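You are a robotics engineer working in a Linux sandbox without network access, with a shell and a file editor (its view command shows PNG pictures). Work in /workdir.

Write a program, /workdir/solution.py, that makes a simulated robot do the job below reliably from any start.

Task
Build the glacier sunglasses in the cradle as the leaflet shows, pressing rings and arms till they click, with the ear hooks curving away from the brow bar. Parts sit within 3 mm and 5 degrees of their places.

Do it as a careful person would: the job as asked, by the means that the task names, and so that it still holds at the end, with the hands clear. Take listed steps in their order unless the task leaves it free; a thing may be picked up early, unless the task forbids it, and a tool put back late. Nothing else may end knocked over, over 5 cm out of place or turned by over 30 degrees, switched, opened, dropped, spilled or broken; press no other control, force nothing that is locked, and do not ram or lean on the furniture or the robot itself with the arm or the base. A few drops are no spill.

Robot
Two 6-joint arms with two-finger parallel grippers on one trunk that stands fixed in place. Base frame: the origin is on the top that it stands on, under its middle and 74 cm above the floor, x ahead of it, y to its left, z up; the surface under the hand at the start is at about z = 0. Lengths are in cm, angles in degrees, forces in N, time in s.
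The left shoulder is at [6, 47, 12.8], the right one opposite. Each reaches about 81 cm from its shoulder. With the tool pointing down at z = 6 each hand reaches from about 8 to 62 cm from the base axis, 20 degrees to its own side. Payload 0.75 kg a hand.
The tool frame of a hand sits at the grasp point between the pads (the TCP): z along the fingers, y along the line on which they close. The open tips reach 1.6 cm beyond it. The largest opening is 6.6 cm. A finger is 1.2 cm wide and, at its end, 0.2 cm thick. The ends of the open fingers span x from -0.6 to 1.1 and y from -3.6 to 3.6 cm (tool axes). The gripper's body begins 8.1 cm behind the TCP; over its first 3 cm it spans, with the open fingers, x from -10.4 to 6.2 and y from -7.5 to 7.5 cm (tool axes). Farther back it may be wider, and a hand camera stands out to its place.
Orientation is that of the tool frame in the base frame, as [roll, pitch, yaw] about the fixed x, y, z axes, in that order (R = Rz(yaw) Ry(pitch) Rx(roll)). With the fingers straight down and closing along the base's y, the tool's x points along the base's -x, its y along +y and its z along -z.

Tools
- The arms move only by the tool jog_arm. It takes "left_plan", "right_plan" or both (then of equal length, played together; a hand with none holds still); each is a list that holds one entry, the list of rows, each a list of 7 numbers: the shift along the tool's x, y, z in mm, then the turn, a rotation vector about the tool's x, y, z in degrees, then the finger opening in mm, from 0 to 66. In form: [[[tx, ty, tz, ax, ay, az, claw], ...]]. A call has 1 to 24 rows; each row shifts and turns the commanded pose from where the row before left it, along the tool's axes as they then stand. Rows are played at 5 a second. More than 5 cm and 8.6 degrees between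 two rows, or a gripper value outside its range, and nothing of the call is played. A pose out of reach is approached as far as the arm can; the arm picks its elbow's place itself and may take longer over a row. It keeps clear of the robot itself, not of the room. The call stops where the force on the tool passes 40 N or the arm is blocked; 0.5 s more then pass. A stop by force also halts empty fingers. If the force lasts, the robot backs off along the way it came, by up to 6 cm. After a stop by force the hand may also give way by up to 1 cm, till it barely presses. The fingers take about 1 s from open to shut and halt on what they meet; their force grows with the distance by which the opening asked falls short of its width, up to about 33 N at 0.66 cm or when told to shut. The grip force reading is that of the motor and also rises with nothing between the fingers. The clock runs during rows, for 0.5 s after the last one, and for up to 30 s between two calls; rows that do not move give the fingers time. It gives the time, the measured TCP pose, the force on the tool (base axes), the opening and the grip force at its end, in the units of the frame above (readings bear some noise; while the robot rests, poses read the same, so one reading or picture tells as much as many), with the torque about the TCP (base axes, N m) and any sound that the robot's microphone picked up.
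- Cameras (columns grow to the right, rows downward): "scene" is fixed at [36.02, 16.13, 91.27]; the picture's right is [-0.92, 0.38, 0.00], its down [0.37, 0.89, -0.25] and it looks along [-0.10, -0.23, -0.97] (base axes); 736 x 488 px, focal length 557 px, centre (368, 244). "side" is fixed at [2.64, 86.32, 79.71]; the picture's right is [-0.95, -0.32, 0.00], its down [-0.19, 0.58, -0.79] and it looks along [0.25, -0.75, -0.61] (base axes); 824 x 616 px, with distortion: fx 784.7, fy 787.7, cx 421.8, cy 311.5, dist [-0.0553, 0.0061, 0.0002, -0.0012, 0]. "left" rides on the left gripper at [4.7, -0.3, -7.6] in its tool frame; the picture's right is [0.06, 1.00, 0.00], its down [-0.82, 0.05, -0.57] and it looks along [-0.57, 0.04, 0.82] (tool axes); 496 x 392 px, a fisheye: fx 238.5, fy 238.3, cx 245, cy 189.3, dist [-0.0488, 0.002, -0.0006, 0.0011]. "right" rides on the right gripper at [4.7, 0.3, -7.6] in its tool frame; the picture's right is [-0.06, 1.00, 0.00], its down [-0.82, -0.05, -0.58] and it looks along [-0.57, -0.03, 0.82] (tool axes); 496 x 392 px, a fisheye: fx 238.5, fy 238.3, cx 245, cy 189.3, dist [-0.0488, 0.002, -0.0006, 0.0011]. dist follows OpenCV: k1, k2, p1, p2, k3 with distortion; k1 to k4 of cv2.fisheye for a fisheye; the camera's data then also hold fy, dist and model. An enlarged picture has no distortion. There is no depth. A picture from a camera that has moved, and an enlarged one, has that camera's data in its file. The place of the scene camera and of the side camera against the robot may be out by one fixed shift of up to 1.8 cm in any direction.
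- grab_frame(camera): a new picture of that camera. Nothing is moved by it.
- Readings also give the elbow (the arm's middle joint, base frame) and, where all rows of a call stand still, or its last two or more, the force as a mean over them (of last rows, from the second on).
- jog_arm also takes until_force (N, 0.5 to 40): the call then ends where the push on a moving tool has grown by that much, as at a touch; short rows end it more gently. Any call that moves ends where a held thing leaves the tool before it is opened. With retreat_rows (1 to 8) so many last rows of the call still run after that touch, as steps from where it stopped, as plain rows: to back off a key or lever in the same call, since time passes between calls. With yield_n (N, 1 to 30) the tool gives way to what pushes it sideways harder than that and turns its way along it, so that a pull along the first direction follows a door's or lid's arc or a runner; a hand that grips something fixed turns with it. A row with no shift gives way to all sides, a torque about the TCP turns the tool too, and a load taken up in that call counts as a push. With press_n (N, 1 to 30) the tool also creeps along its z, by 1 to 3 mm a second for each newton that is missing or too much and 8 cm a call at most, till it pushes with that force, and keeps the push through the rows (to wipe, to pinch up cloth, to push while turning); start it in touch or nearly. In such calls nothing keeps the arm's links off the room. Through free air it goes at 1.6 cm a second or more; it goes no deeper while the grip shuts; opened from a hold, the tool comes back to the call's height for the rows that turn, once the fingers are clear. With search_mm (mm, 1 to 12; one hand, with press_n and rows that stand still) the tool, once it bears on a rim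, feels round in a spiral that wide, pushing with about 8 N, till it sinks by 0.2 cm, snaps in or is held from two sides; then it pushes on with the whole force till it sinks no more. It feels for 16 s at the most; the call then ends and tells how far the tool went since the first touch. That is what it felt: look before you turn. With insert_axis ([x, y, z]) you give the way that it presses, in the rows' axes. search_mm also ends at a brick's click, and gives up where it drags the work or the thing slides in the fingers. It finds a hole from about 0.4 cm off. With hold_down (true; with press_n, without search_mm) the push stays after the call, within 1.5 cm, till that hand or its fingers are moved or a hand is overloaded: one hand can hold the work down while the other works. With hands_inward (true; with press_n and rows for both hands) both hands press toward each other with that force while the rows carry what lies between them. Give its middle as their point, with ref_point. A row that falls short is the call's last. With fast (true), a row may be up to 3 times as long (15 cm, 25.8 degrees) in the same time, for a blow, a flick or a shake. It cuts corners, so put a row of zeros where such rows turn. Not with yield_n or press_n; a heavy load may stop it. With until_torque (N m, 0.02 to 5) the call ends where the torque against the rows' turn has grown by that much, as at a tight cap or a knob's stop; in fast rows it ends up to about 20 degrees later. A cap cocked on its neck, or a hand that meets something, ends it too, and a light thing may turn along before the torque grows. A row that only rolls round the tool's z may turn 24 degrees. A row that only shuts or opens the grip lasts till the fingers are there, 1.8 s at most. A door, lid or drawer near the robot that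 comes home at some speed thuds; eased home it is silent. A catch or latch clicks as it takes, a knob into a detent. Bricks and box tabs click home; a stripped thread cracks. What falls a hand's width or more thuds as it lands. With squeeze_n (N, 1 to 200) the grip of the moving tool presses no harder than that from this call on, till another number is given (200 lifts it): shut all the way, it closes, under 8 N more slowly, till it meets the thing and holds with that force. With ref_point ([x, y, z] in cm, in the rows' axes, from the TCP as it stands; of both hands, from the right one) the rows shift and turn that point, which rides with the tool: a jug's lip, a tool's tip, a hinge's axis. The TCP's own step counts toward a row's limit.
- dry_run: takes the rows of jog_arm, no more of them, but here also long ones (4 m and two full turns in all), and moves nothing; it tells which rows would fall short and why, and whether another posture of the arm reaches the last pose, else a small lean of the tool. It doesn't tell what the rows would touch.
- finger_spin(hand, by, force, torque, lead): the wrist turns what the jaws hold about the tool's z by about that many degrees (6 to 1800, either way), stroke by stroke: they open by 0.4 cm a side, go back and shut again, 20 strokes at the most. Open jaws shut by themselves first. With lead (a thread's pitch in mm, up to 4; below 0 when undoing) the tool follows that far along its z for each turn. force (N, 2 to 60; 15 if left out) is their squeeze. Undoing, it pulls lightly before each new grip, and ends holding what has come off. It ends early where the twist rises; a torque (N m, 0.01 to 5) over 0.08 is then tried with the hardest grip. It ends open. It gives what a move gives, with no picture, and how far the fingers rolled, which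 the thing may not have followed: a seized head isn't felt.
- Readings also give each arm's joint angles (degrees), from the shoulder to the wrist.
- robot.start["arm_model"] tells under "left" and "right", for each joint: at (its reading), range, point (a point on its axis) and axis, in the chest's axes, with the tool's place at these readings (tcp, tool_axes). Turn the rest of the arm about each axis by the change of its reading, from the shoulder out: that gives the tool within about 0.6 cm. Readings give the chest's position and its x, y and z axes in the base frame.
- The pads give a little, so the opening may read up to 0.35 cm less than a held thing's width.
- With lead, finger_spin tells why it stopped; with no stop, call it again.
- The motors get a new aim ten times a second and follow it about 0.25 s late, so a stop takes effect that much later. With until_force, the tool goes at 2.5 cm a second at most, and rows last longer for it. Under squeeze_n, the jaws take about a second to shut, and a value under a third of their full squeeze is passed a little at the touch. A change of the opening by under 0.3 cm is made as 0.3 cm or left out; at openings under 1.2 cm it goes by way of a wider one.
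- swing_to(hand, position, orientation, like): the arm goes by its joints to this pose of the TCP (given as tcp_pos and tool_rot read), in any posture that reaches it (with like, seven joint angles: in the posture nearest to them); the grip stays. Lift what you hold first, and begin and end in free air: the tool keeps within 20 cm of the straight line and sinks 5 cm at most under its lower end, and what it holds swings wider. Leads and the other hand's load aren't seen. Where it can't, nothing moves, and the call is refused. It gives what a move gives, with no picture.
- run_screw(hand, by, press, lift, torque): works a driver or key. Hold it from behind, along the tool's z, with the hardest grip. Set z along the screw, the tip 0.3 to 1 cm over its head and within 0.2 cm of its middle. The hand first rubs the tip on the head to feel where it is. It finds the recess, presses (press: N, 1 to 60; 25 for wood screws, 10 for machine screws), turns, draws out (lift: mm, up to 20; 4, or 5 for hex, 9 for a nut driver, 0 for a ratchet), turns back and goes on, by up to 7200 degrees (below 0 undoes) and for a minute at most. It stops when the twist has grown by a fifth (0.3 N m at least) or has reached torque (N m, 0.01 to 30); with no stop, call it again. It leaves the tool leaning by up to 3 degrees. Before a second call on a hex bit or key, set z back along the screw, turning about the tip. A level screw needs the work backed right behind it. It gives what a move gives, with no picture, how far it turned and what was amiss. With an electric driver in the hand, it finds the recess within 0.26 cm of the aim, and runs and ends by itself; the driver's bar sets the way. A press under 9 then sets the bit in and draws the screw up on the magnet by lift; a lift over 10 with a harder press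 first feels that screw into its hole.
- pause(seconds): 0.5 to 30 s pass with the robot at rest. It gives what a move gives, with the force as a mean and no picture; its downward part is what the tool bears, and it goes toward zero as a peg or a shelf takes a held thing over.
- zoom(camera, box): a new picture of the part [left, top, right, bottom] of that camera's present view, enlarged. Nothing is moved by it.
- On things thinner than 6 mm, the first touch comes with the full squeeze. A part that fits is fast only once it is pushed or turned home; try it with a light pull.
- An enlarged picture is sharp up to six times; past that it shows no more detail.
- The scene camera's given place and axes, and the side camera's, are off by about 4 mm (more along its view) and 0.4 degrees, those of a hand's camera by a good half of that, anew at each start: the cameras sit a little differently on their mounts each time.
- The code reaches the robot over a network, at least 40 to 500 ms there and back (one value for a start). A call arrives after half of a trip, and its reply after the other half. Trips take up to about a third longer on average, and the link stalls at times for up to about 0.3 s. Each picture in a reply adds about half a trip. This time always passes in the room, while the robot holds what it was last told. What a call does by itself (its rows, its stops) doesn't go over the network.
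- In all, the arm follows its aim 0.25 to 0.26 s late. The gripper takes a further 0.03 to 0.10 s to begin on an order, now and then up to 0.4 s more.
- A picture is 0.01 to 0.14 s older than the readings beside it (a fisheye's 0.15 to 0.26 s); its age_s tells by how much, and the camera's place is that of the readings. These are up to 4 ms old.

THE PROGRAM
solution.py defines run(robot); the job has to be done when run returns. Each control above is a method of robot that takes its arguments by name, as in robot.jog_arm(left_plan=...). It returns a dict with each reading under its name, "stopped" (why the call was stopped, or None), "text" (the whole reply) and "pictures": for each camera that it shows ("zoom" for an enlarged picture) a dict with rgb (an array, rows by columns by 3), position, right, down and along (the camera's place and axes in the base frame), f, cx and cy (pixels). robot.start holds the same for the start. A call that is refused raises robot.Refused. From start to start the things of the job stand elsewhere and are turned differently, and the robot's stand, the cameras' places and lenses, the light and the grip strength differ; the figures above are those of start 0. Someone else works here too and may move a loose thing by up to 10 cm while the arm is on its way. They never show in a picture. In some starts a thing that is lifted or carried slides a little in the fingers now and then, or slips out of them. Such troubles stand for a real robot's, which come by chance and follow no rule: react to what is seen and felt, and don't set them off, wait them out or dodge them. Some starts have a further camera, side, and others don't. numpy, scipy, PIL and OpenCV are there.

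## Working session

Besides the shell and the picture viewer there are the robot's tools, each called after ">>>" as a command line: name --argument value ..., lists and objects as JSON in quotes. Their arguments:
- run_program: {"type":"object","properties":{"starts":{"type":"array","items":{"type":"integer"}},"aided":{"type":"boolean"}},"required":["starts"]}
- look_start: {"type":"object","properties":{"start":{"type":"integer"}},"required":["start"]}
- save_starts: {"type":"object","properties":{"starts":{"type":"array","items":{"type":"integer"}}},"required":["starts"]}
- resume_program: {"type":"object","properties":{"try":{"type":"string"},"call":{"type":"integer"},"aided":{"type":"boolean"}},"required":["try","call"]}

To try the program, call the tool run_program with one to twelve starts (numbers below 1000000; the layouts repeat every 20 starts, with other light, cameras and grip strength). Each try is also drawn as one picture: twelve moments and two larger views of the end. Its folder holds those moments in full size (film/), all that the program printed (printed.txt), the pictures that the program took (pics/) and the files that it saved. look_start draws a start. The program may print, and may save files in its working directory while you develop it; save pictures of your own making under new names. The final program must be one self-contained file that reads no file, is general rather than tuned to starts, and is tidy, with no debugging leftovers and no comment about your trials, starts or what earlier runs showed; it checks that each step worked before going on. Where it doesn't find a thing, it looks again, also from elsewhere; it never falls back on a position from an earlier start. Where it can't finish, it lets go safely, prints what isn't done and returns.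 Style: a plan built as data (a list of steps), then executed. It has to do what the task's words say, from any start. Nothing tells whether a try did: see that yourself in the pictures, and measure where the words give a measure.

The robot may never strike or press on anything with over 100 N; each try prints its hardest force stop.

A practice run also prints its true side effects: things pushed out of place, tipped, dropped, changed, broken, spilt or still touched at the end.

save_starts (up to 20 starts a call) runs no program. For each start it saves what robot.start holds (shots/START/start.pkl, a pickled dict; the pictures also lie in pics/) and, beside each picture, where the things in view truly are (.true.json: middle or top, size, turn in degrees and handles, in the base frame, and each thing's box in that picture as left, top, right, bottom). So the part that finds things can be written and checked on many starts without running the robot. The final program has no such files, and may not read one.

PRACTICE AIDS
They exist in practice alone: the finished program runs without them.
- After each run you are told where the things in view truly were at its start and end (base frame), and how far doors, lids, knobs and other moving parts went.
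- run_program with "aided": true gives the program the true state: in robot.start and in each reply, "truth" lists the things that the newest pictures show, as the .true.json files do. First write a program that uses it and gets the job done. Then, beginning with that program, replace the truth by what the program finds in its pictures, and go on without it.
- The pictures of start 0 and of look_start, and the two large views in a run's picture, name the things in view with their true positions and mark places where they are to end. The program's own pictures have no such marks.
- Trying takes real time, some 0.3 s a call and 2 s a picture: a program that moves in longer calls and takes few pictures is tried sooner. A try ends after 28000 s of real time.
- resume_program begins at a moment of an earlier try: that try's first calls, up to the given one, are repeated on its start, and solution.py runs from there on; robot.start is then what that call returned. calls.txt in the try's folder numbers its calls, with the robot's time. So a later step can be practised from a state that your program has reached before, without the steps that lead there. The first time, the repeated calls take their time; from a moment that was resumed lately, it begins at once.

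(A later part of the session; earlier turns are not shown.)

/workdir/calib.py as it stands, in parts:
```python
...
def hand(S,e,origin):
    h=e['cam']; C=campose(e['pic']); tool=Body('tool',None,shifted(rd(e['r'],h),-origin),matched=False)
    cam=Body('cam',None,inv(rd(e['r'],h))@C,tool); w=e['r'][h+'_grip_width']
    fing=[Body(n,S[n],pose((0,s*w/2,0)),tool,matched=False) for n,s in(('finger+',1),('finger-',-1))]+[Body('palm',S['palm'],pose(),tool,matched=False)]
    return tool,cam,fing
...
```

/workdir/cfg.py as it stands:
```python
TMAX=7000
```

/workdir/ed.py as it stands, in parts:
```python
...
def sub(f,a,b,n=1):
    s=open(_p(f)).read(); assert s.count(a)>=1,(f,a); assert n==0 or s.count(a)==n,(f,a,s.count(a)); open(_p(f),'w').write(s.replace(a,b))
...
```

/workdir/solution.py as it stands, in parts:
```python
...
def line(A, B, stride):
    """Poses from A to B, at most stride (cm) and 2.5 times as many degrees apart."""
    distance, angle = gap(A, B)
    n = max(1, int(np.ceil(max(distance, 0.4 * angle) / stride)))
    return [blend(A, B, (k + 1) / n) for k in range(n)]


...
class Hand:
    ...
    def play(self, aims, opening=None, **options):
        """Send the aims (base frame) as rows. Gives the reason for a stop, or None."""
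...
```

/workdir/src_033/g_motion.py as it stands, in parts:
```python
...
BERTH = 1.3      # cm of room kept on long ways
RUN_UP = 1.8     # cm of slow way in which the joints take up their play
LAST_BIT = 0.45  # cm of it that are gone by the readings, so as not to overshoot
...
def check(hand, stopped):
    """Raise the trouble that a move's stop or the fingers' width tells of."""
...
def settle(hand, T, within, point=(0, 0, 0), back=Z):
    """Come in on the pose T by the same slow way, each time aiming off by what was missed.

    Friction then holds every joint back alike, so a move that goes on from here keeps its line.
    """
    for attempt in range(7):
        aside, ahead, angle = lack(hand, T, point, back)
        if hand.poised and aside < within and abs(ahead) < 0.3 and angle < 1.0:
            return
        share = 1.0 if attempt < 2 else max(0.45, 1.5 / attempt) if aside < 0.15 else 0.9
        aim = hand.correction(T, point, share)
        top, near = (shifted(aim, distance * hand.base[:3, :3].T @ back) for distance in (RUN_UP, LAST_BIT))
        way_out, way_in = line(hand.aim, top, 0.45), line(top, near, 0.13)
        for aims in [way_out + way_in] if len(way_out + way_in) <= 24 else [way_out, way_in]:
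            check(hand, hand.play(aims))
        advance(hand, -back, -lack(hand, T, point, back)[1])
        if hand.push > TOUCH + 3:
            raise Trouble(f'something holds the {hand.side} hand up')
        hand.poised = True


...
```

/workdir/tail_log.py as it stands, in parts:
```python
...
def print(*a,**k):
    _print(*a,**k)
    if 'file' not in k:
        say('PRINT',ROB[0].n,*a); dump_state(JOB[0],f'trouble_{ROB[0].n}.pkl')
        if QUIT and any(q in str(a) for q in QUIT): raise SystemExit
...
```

>>> run_program --starts '[0,8,9,10,11,16]' --aided true

```text
start 0: the program ran to its end; ended at 3132 s after 1775 calls; force stops 0; side effects: none; picture: runs/034_start0/film.png
truly, at the start (base frame, cm): glacier frame middle [41.5, 16.2, 2.1], turned -90.0 degrees; dark lens middle [31.0, 21.2, 1.9], turned -90.0 degrees; side shield middle [40.8, -8.0, 2.1], turned -126.0 degrees; ear hook middle [41.1, -20.3, 3.7], turned -90.0 degrees; dark lens middle [31.0, 12.2, 1.9], turned -90.0 degrees; side shield middle [38.8, -12.8, 2.1], turned 121.0 degrees; ear hook middle [41.1, -24.8, 3.7], turned -90.0 degrees; lens ring middle [31.0, -13.8, 1.9], turned -90.0 degrees; temple arm middle [42.7, 2.8, 6.4], turned -90.0 degrees; lens ring middle [31.0, -22.8, 1.9], turned -90.0 degrees; temple arm middle [42.7, -3.2, 6.4], turned -90.0 degrees; frame cradle middle [33.0, -0.3, 1.9], turned -90.0 degrees; small parts board middle [35.5, -0.3, 1.7], turned -90.0 degrees; glacier sunglasses leaflet middle [59.2, 1.2, 13.3], turned -93.0 degrees
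truly, at the end (base frame, cm): glacier frame middle [41.5, 16.2, 2.1], turned -90.0 degrees; dark lens middle [31.0, 21.2, 1.9], turned -90.0 degrees; side shield middle [40.8, -8.0, 2.1], turned -126.0 degrees; ear hook middle [41.1, -20.3, 3.7], turned -90.0 degrees; dark lens middle [31.0, 12.2, 1.9], turned -90.0 degrees; side shield middle [38.8, -12.8, 2.1], turned 121.0 degrees; ear hook middle [41.1, -24.8, 3.7], turned -90.0 degrees; lens ring middle [31.0, -13.8, 1.9], turned -90.0 degrees; temple arm middle [42.7, 2.8, 6.4], turned -90.0 degrees; lens ring middle [31.0, -22.8, 1.9], turned -90.0 degrees; temple arm middle [42.7, -3.2, 6.4], turned -90.0 degrees; purple t-shirt middle [38.3, 58.3, 4.8], its own corners (two of the hem, then the upper outer ends) [[37.4, 67.7, 0.8], [40.1, 57.3, 0.6], [25.3, 66.4, 1.6], [44.2, 65.2, 0.5]], the middle of its top edge [35.0, 47.3, 0.9], 12% lying open; frame cradle middle [33.0, -0.3, 1.9], turned -90.0 degrees; orange cloth middle [35.6, -57.7, 2.0], its own corners [[30.0, -52.7, 0.1], [26.5, -59.2, 0.8], [45.3, -60.9, 0.1], [40.4, -48.5, 0.1]], 23% lying open; laundry tray middle [36.0, 57.5, 2.5], turned 180.0 degrees; small parts board middle [35.5, -0.3, 1.7], turned -90.0 degrees

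start 8: the program ran to its end; ended at 3190 s after 1693 calls; force stops 0; side effects: none; picture: runs/034_start8/film.png
truly, at the start (base frame, cm): glacier frame middle [40.5, 20.7, 2.0], turned -105.0 degrees; dark lens middle [31.0, 21.2, 1.9], turned -90.0 degrees; side shield middle [45.4, -3.2, 2.1], turned 172.0 degrees; ear hook middle [41.1, -20.3, 3.7], turned -90.0 degrees; dark lens middle [31.0, 12.2, 1.9], turned -90.0 degrees; side shield middle [42.2, -12.6, 2.1], turned -109.0 degrees; ear hook middle [41.1, -24.8, 3.7], turned -90.0 degrees; lens ring middle [31.0, -13.8, 1.9], turned -90.0 degrees; temple arm middle [42.7, 2.8, 6.4], turned -90.0 degrees; lens ring middle [31.0, -22.8, 1.9], turned -90.0 degrees; temple arm middle [42.7, -3.2, 6.4], turned -90.0 degrees; frame cradle middle [33.0, -0.3, 1.9], turned -90.0 degrees; small parts board middle [35.5, -0.3, 1.7], turned -90.0 degrees; glacier sunglasses leaflet middle [58.9, 4.4, 13.3], turned -90.0 degrees
truly, at the end (base frame, cm): glacier frame middle [40.5, 20.7, 2.0], turned -105.0 degrees; dark lens middle [31.0, 21.2, 1.9], turned -90.0 degrees; side shield middle [45.4, -3.2, 2.1], turned 172.0 degrees; ear hook middle [41.1, -20.3, 3.7], turned -90.0 degrees; dark lens middle [31.0, 12.2, 1.9], turned -90.0 degrees; side shield middle [42.2, -12.6, 2.1], turned -109.0 degrees; ear hook middle [41.1, -24.8, 3.7], turned -90.0 degrees; lens ring middle [31.0, -13.8, 1.9], turned -90.0 degrees; temple arm middle [42.7, 2.8, 6.4], turned -90.0 degrees; lens ring middle [31.0, -22.8, 1.9], turned -90.0 degrees; temple arm middle [42.7, -3.2, 6.4], turned -90.0 degrees; frame cradle middle [33.0, -0.3, 1.9], turned -90.0 degrees; orange cloth middle [35.7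, -57.7, 2.0], its own corners [[30.0, -52.7, 0.1], [26.6, -59.2, 0.8], [45.3, -60.8, 0.1], [40.5, -48.5, 0.1]], 23% lying open; purple t-shirt middle [38.2, 58.3, 4.8], its own corners (two of the hem, then the upper outer ends) [[37.4, 67.7, 0.8], [40.1, 57.3, 0.6], [25.3, 66.4, 1.6], [44.2, 65.3, 0.5]], the middle of its top edge [35.0, 47.3, 0.9], 12% lying open; small parts board middle [35.5, -0.3, 1.7], turned -90.0 degrees; laundry tray middle [36.0, 57.5, 2.5], turned -180.0 degrees

start 9: the program ran to its end; ended at 3044 s after 1731 calls; force stops 0; side effects: none; picture: runs/034_start9/film.png
truly, at the start (base frame, cm): glacier frame middle [41.5, 21.2, 2.1], turned -90.0 degrees; dark lens middle [31.0, 26.2, 1.9], turned -90.0 degrees; side shield middle [41.5, -5.3, 2.1], turned -90.0 degrees; ear hook middle [41.1, -15.3, 3.7], turned -90.0 degrees; dark lens middle [31.0, 17.2, 1.9], turned -90.0 degrees; side shield middle [41.2, -2.5, 2.1], turned 98.0 degrees; ear hook middle [41.1, -19.8, 3.7], turned -90.0 degrees; lens ring middle [31.0, -8.8, 1.9], turned -90.0 degrees; temple arm middle [42.7, 7.8, 6.4], turned -90.0 degrees; lens ring middle [31.0, -17.8, 1.9], turned -90.0 degrees; temple arm middle [42.7, 1.8, 6.4], turned -90.0 degrees; frame cradle middle [33.0, 4.7, 1.9], turned -90.0 degrees; small parts board middle [35.5, 4.7, 1.7], turned -90.0 degrees; glacier sunglasses leaflet middle [59.0, 1.2, 13.3], turned -88.0 degrees; purple t-shirt middle [38.2, 63.3, 4.8], its own corners (two of the hem, then the upper outer ends) [[37.4, 72.7, 0.8], [40.1, 62.3, 0.6], [25.3, 71.4, 1.6], [44.2, 70.3, 0.5]], the middle of its top edge [35.0, 52.3, 0.9], 12% lying open
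truly, at the end (base frame, cm): glacier frame middle [41.5, 21.2, 2.1], turned -90.0 degrees; dark lens middle [31.0, 26.2, 1.9], turned -90.0 degrees; side shield middle [41.5, -5.3, 2.1], turned -90.0 degrees; ear hook middle [41.1, -15.3, 3.7], turned -90.0 degrees; dark lens middle [31.0, 17.2, 1.9], turned -90.0 degrees; side shield middle [41.2, -2.5, 2.1], turned 98.0 degrees; ear hook middle [41.1, -19.8, 3.7], turned -90.0 degrees; lens ring middle [31.0, -8.8, 1.9], turned -90.0 degrees; temple arm middle [42.7, 7.8, 6.4], turned -90.0 degrees; lens ring middle [31.0, -17.8, 1.9], turned -90.0 degrees; temple arm middle [42.7, 1.8, 6.4], turned -90.0 degrees; orange cloth middle [35.7, -52.7, 2.0], its own corners [[30.0, -47.7, 0.1], [26.6, -54.2, 0.8], [45.3, -55.8, 0.1], [40.5, -43.5, 0.1]], 23% lying open; frame cradle middle [33.0, 4.7, 1.9], turned -90.0 degrees; purple t-shirt middle [38.2, 63.3, 4.8], its own corners (two of the hem, then the upper outer ends) [[37.4, 72.7, 0.8], [40.1, 62.3, 0.6], [25.3, 71.4, 1.6], [44.2, 70.3, 0.5]], the middle of its top edge [35.0, 52.3, 0.9], 12% lying open; small parts board middle [35.5, 4.7, 1.7], turned -90.0 degrees; laundry tray middle [36.0, 62.5, 2.5], turned -180.0 degrees

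start 10: the program ran to its end; ended at 3170 s after 1726 calls; force stops 0; side effects: none; picture: runs/034_start10/film.png
truly, at the start (base frame, cm): glacier frame middle [41.5, 16.2, 2.1], turned -90.0 degrees; dark lens middle [31.0, 21.2, 1.9], turned -90.0 degrees; side shield middle [39.4, -11.1, 2.1], turned 178.0 degrees; ear hook middle [41.1, -20.3, 3.7], turned -90.0 degrees; dark lens middle [31.0, 12.2, 1.9], turned -90.0 degrees; side shield middle [44.8, -16.8, 2.1], turned -12.0 degrees; ear hook middle [41.1, -24.8, 3.7], turned -90.0 degrees; lens ring middle [31.0, -13.8, 1.9], turned -90.0 degrees; temple arm middle [42.7, 2.8, 6.4], turned -90.0 degrees; lens ring middle [31.0, -22.8, 1.9], turned -90.0 degrees; temple arm middle [42.7, -3.2, 6.4], turned -90.0 degrees; frame cradle middle [33.0, -0.3, 1.9], turned -90.0 degrees; small parts board middle [35.5, -0.3, 1.7], turned -90.0 degrees; glacier sunglasses leaflet middle [59.0, 4.5, 13.3], turned -89.0 degrees
truly, at the end (base frame, cm): glacier frame middle [41.5, 16.2, 2.1], turned -90.0 degrees; dark lens middle [31.0, 21.2, 1.9], turned -90.0 degrees; side shield middle [39.4, -11.1, 2.1], turned 178.0 degrees; ear hook middle [41.1, -20.3, 3.7], turned -90.0 degrees; dark lens middle [31.0, 12.2, 1.9], turned -90.0 degrees; side shield middle [44.8, -16.8, 2.1], turned -12.0 degrees; ear hook middle [41.1, -24.8, 3.7], turned -90.0 degrees; lens ring middle [31.0, -13.8, 1.9], turned -90.0 degrees; temple arm middle [42.7, 2.8, 6.4], turned -90.0 degrees; lens ring middle [31.0, -22.8, 1.9], turned -90.0 degrees; temple arm middle [42.7, -3.2, 6.4], turned -90.0 degrees; orange cloth middle [35.7, -57.7, 2.0], its own corners [[30.0, -52.7, 0.1], [26.6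, -59.2, 0.8], [45.3, -60.8, 0.1], [40.5, -48.5, 0.1]], 23% lying open; purple t-shirt middle [38.2, 58.3, 4.8], its own corners (two of the hem, then the upper outer ends) [[37.4, 67.7, 0.8], [40.1, 57.3, 0.6], [25.3, 66.4, 1.6], [44.2, 65.3, 0.5]], the middle of its top edge [35.0, 47.3, 0.9], 12% lying open; frame cradle middle [33.0, -0.3, 1.9], turned -90.0 degrees; laundry tray middle [36.0, 57.5, 2.5], turned -180.0 degrees; small parts board middle [35.5, -0.3, 1.7], turned -90.0 degrees

start 11: the program ran to its end; ended at 3019 s after 1463 calls; force stops 0; side effects: none; picture: runs/034_start11/film.png
truly, at the start (base frame, cm): glacier frame middle [42.4, 21.7, 1.9], turned -95.0 degrees; dark lens middle [31.0, 21.2, 1.9], turned -90.0 degrees; side shield middle [41.5, -10.3, 2.1], turned -90.0 degrees; ear hook middle [41.1, -20.3, 3.7], turned -90.0 degrees; dark lens middle [31.0, 12.2, 1.9], turned -90.0 degrees; side shield middle [48.1, -9.4, 0.5], turned -107.0 degrees; ear hook middle [41.1, -24.8, 3.7], turned -90.0 degrees; lens ring middle [31.0, -13.8, 1.9], turned -90.0 degrees; temple arm middle [42.7, 2.8, 6.4], turned -90.0 degrees; lens ring middle [31.0, -22.8, 1.9], turned -90.0 degrees; temple arm middle [42.7, -3.2, 6.4], turned -90.0 degrees; frame cradle middle [33.0, -0.3, 1.9], turned -90.0 degrees; small parts board middle [35.5, -0.3, 1.7], turned -90.0 degrees; glacier sunglasses leaflet middle [59.4, -1.8, 13.3], turned -89.0 degrees
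truly, at the end (base frame, cm): glacier frame middle [42.4, 21.7, 1.9], turned -95.0 degrees; dark lens middle [31.0, 21.2, 1.9], turned -90.0 degrees; side shield middle [41.5, -10.3, 2.1], turned -90.0 degrees; ear hook middle [41.1, -20.3, 3.7], turned -90.0 degrees; dark lens middle [31.0, 12.2, 1.9], turned -90.0 degrees; side shield middle [48.1, -9.4, 0.5], turned -107.0 degrees; ear hook middle [41.1, -24.8, 3.7], turned -90.0 degrees; lens ring middle [31.0, -13.8, 1.9], turned -90.0 degrees; temple arm middle [42.7, 2.8, 6.4], turned -90.0 degrees; lens ring middle [31.0, -22.8, 1.9], turned -90.0 degrees; temple arm middle [42.7, -3.2, 6.4], turned -90.0 degrees; orange cloth middle [35.6, -57.7, 2.0], its own corners [[30.0, -52.7, 0.1], [26.5, -59.2, 0.8], [45.3, -60.9, 0.1], [40.4, -48.5, 0.1]], 23% lying open; frame cradle middle [33.0, -0.3, 1.9], turned -90.0 degrees; purple t-shirt middle [38.3, 58.3, 4.8], its own corners (two of the hem, then the upper outer ends) [[37.4, 67.7, 0.8], [40.1, 57.3, 0.6], [25.3, 66.4, 1.6], [44.2, 65.2, 0.5]], the middle of its top edge [35.0, 47.3, 0.9], 12% lying open; laundry tray middle [36.0, 57.5, 2.5], turned 180.0 degrees; small parts board middle [35.5, -0.3, 1.7], turned -90.0 degrees

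start 16: the program ran to its end; ended at 3026 s after 1679 calls; force stops 0; side effects: none; picture: runs/034_start16/film.png
truly, at the start (base frame, cm): glacier frame middle [40.3, 23.4, 2.1], turned 61.0 degrees; dark lens middle [31.0, 26.2, 1.9], turned -90.0 degrees; side shield middle [45.4, -2.3, 2.1], turned -155.0 degrees; ear hook middle [41.1, -15.3, 3.7], turned -90.0 degrees; dark lens middle [31.0, 17.2, 1.9], turned -90.0 degrees; side shield middle [43.1, -9.6, 2.1], turned 100.0 degrees; ear hook middle [41.1, -19.8, 3.7], turned -90.0 degrees; lens ring middle [31.0, -8.8, 1.9], turned -90.0 degrees; temple arm middle [42.7, 7.8, 6.4], turned -90.0 degrees; lens ring middle [31.0, -17.8, 1.9], turned -90.0 degrees; temple arm middle [42.7, 1.8, 6.4], turned -90.0 degrees; frame cradle middle [33.0, 4.7, 1.9], turned -90.0 degrees; small parts board middle [35.5, 4.7, 1.7], turned -90.0 degrees; glacier sunglasses leaflet middle [59.2, 7.9, 13.3], turned -90.0 degrees
truly, at the end (base frame, cm): glacier frame middle [40.3, 23.4, 2.1], turned 61.0 degrees; dark lens middle [31.0, 26.2, 1.9], turned -90.0 degrees; side shield middle [45.4, -2.3, 2.1], turned -155.0 degrees; ear hook middle [41.1, -15.3, 3.7], turned -90.0 degrees; dark lens middle [31.0, 17.2, 1.9], turned -90.0 degrees; side shield middle [43.1, -9.6, 2.1], turned 100.0 degrees; ear hook middle [41.1, -19.8, 3.7], turned -90.0 degrees; lens ring middle [31.0, -8.8, 1.9], turned -90.0 degrees; temple arm middle [42.7, 7.8, 6.4], turned -90.0 degrees; lens ring middle [31.0, -17.8, 1.9], turned -90.0 degrees; temple arm middle [42.7, 1.8, 6.4], turned -90.0 degrees; orange cloth middle [35.7, -52.7, 2.0], its own corners [[30.0, -47.7, 0.1], [26.6, -54.2, 0.8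], [45.3, -55.8, 0.1], [40.5, -43.5, 0.1]], 23% lying open; frame cradle middle [33.0, 4.7, 1.9], turned -90.0 degrees; purple t-shirt middle [38.2, 63.3, 4.8], its own corners (two of the hem, then the upper outer ends) [[37.4, 72.7, 0.8], [40.1, 62.3, 0.6], [25.3, 71.4, 1.6], [44.2, 70.3, 0.5]], the middle of its top edge [35.0, 52.3, 0.9], 12% lying open; small parts board middle [35.5, 4.7, 1.7], turned -90.0 degrees; laundry tray middle [36.0, 62.5, 2.5], turned -180.0 degrees
```

```bash
cd /workdir && sed -i "s/for kind in ('low','high',None)/for kind in ('low','high','arm',None)/; s/    if k==1:/    if 0:/" an62.py && cat >> an62.py <<'EOF'
for k in sorted({d['k'] for d in D}):
    S=[d for d in D if d['k']==k and d['r1']]
    last=np.array([np.hypot(*d['r1'][-1][1][:2]) for d in S])
    print(k,'last lateral >',[(t,int((last>t).sum())) for t in (.04,.07,.12,.2)],'of',len(S))
EOF
python an62.py 034 | cut -c1-230
```

```text
low
 V0 n=25 ok 0.68 passes 4.9 t 47 calls 2.4 low [-0.389 -0.289 -0.259 -0.217] lat [0.051 0.069 0.119] z0 sd 0.21 z sd 0.08 A [0.028 0.08  0.125] B [0.042 0.062 0.168]
 V1 n=25 ok 0.84 passes 4.3 t 62 calls 2.4 low [-0.427 -0.215 -0.206 -0.177] lat [0.048 0.064 0.12 ] z0 sd 0.20 z sd 0.08 A [0.064 0.096 0.146] B [0.063 0.116 0.151]
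 V2 n=25 ok 0.96 passes 3.5 t 37 calls 2.1 low [-0.217 -0.214 -0.177 -0.165] lat [0.039 0.06  0.121] z0 sd 0.19 z sd 0.06 A [0.052 0.097 0.209] B [0.051 0.095 0.153]
 V3 n=25 ok 0.76 passes 4.1 t 45 calls 3.2 low [-0.288 -0.17  -0.169 -0.165] lat [0.046 0.065 0.11 ] z0 sd 0.30 z sd 0.05 A [0.054 0.1   0.11 ] B [0.057 0.101 0.128]
high
 V0 n=16 ok 0.94 passes 2.9 t 28 calls 2.5 low [-0.203 -0.114 -0.112 -0.106] lat [0.024 0.058 0.098] z0 sd 0.31 z sd 0.05 A [0.037 0.084 0.09 ] B [0.031 0.07  0.079]
 V1 n=17 ok 1.00 passes 2.9 t 39 calls 2.6 low [-0.199 -0.187 -0.175 -0.174] lat [0.031 0.051 0.08 ] z0 sd 0.20 z sd 0.06 A [0.04  0.085 0.095] B [0.024 0.06  0.08 ]
 V2 n=17 ok 0.94 passes 3.2 t 31 calls 2.3 low [-0.435 -0.298 -0.216 -0.21 ] lat [0.037 0.052 0.097] z0 sd 0.37 z sd 0.11 A [0.036 0.076 0.093] B [0.044 0.06  0.082]
 V3 n=16 ok 1.00 passes 2.6 t 29 calls 4.1 low [-0.214 -0.193 -0.175 -0.153] lat [0.028 0.047 0.075] z0 sd 0.66 z sd 0.07 A [0.029 0.054 0.093] B [0.034 0.077 0.092]
arm
 V0 n=36 ok 0.39 passes 5.4 t 59 calls 2.8 low [-0.311 -0.292 -0.252 -0.241] lat [0.076 0.122 0.246] z0 sd 0.18 z sd 0.07 A [0.077 0.125 0.142] B [0.09  0.166 0.195]
 V1 n=36 ok 0.75 passes 4.1 t 59 calls 2.3 low [-0.286 -0.236 -0.209 -0.19 ] lat [0.044 0.072 0.135] z0 sd 0.11 z sd 0.07 A [0.051 0.101 0.14 ] B [0.054 0.099 0.169]
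 V2 n=36 ok 0.56 passes 5.0 t 54 calls 2.0 low [-0.448 -0.353 -0.345 -0.315] lat [0.072 0.132 0.346] z0 sd 0.20 z sd 0.09 A [0.088 0.137 0.169] B [0.062 0.143 0.179]
 V3 n=36 ok 0.50 passes 5.4 t 64 calls 3.2 low [-0.283 -0.256 -0.255 -0.238] lat [0.109 0.161 0.346] z0 sd 0.21 z sd 0.06 A [0.083 0.142 0.153] B [0.067 0.104 0.141]
None
 V0 n=77 ok 0.60 passes 4.7 t 49 calls 2.6 low [-0.389 -0.311 -0.292 -0.289] lat [0.058 0.085 0.208] z0 sd 0.24 z sd 0.07 A [0.049 0.1   0.142] B [0.051 0.127 0.195]
 V1 n=78 ok 0.83 passes 3.9 t 56 calls 2.4 low [-0.427 -0.286 -0.236 -0.215] lat [0.043 0.064 0.126] z0 sd 0.18 z sd 0.07 A [0.05  0.095 0.146] B [0.052 0.095 0.169]
 V2 n=78 ok 0.77 passes 4.1 t 43 calls 2.1 low [-0.448 -0.435 -0.353 -0.345] lat [0.051 0.089 0.302] z0 sd 0.26 z sd 0.09 A [0.054 0.112 0.209] B [0.051 0.126 0.179]
 V3 n=77 ok 0.69 passes 4.4 t 51 calls 3.3 low [-0.288 -0.283 -0.256 -0.255] lat [0.056 0.104 0.305] z0 sd 0.40 z sd 0.06 A [0.054 0.106 0.153] B [0.052 0.097 0.141]
0 below [(-0.2, 12), (-0.25, 6), (-0.3, 2), (-0.35, 1), (-0.45, 0)]
   after advance z pct [-0.389 -0.27  -0.176 -0.072 -0.021  0.013  0.042] pass end [-0.389 -0.222 -0.055  0.119  0.285  0.472  1.457]
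1 below [(-0.2, 6), (-0.25, 2), (-0.3, 1), (-0.35, 1), (-0.45, 0)]
   after advance z pct [-0.427 -0.215 -0.158 -0.088 -0.028  0.011  0.042] pass end [-0.427 -0.058  0.149  0.358  0.458  0.562  1.241]
2 below [(-0.2, 14), (-0.25, 6), (-0.3, 5), (-0.35, 3), (-0.45, 0)]
   after advance z pct [-0.448 -0.352 -0.214 -0.096 -0.033  0.011  0.041] pass end [-0.448 -0.313 -0.132  0.106  0.256  0.483  1.18 ]
3 below [(-0.2, 6), (-0.25, 4), (-0.3, 0), (-0.35, 0), (-0.45, 0)]
   after advance z pct [-0.288 -0.249 -0.155 -0.071 -0.019  0.017  0.039] pass end [-0.283 -0.139 -0.04   0.122  0.291  0.573  2.119]
0 last lateral > [(0.04, 31), (0.07, 23), (0.12, 15), (0.2, 9)] of 77
1 last lateral > [(0.04, 13), (0.07, 7), (0.12, 4), (0.2, 0)] of 78
2 last lateral > [(0.04, 18), (0.07, 16), (0.12, 11), (0.2, 6)] of 78
3 last lateral > [(0.04, 24), (0.07, 20), (0.12, 15), (0.2, 7)] of 77
```

```bash
cd /workdir && python - <<'EOF'
from ed import *
sub('g','RUN_UP = 1.8 ','RUN_UP = 3.0 ')
sub('g','''        way_out, way_in = line(hand.aim, top, 0.45), line(top, near, 0.13)
        for aims in [way_out + way_in] if len(way_out + way_in) <= 24 else [way_out, way_in]:
            check(hand, hand.play(aims))
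''','''        check(hand, hand.play(line(hand.aim, top, 0.45)))
        check(hand, hand.play(line(top, near, 0.13)))
''')
EOF
sed -n 5,13p src/g_motion.py; sed -n 127,150p src/g_motion.py; python build.py && python undefined.py && cp solution.py final_035.py && python build.py tail_dev.py tail_log.py cfg.py && python -c "import solution" && cp -r src src_035
```

```text
# How far (degrees) each joint's aim can lie below and above its reading in free air.
FREE_LAG = np.radians([[-0.4, -1.9, -1.0, -0.7, -1.0, -0.7], [0.4, 0.9, 1.0, 0.7, 1.0, 0.7]])
SAG = 0.5        # cm by which the aim is kept above a way, as the arm hangs below it
BERTH = 1.3      # cm of room kept on long ways
RUN_UP = 3.0     # cm of slow way in which the joints take up their play
LAST_BIT = 0.45  # cm of it that are gone by the readings, so as not to overshoot
TOUCH = 7.5      # N of upward force that the reading passes only when the tool has met something
STIFFNESS = 13   # N by which it grows for each cm that the aim then gains on the tool
MOST_LEAD = 4.0  # cm by which the aim may ever gain on the tool


def settle(hand, T, within, point=(0, 0, 0), back=Z):
    """Come in on the pose T by the same slow way, each time aiming off by what was missed.

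    Friction then holds every joint back alike, so a move that goes on from here keeps its line.
    """
    for attempt in range(7):
        aside, ahead, angle = lack(hand, T, point, back)
        if hand.poised and aside < within and abs(ahead) < 0.3 and angle < 1.0:
            return
        share = 1.0 if attempt < 2 else max(0.45, 1.5 / attempt) if aside < 0.15 else 0.9
        aim = hand.correction(T, point, share)
        top, near = (shifted(aim, distance * hand.base[:3, :3].T @ back) for distance in (RUN_UP, LAST_BIT))
        check(hand, hand.play(line(hand.aim, top, 0.45)))
        check(hand, hand.play(line(top, near, 0.13)))
        advance(hand, -back, -lack(hand, T, point, back)[1])
        if hand.push > TOUCH + 3:
            raise Trouble(f'something holds the {hand.side} hand up')
        hand.poised = True


def ease(hand):
    """Take back the force with which the tool presses down."""
unused ['ARM_NIPS', 'HOOK_NIPS', 'run']
long []
```

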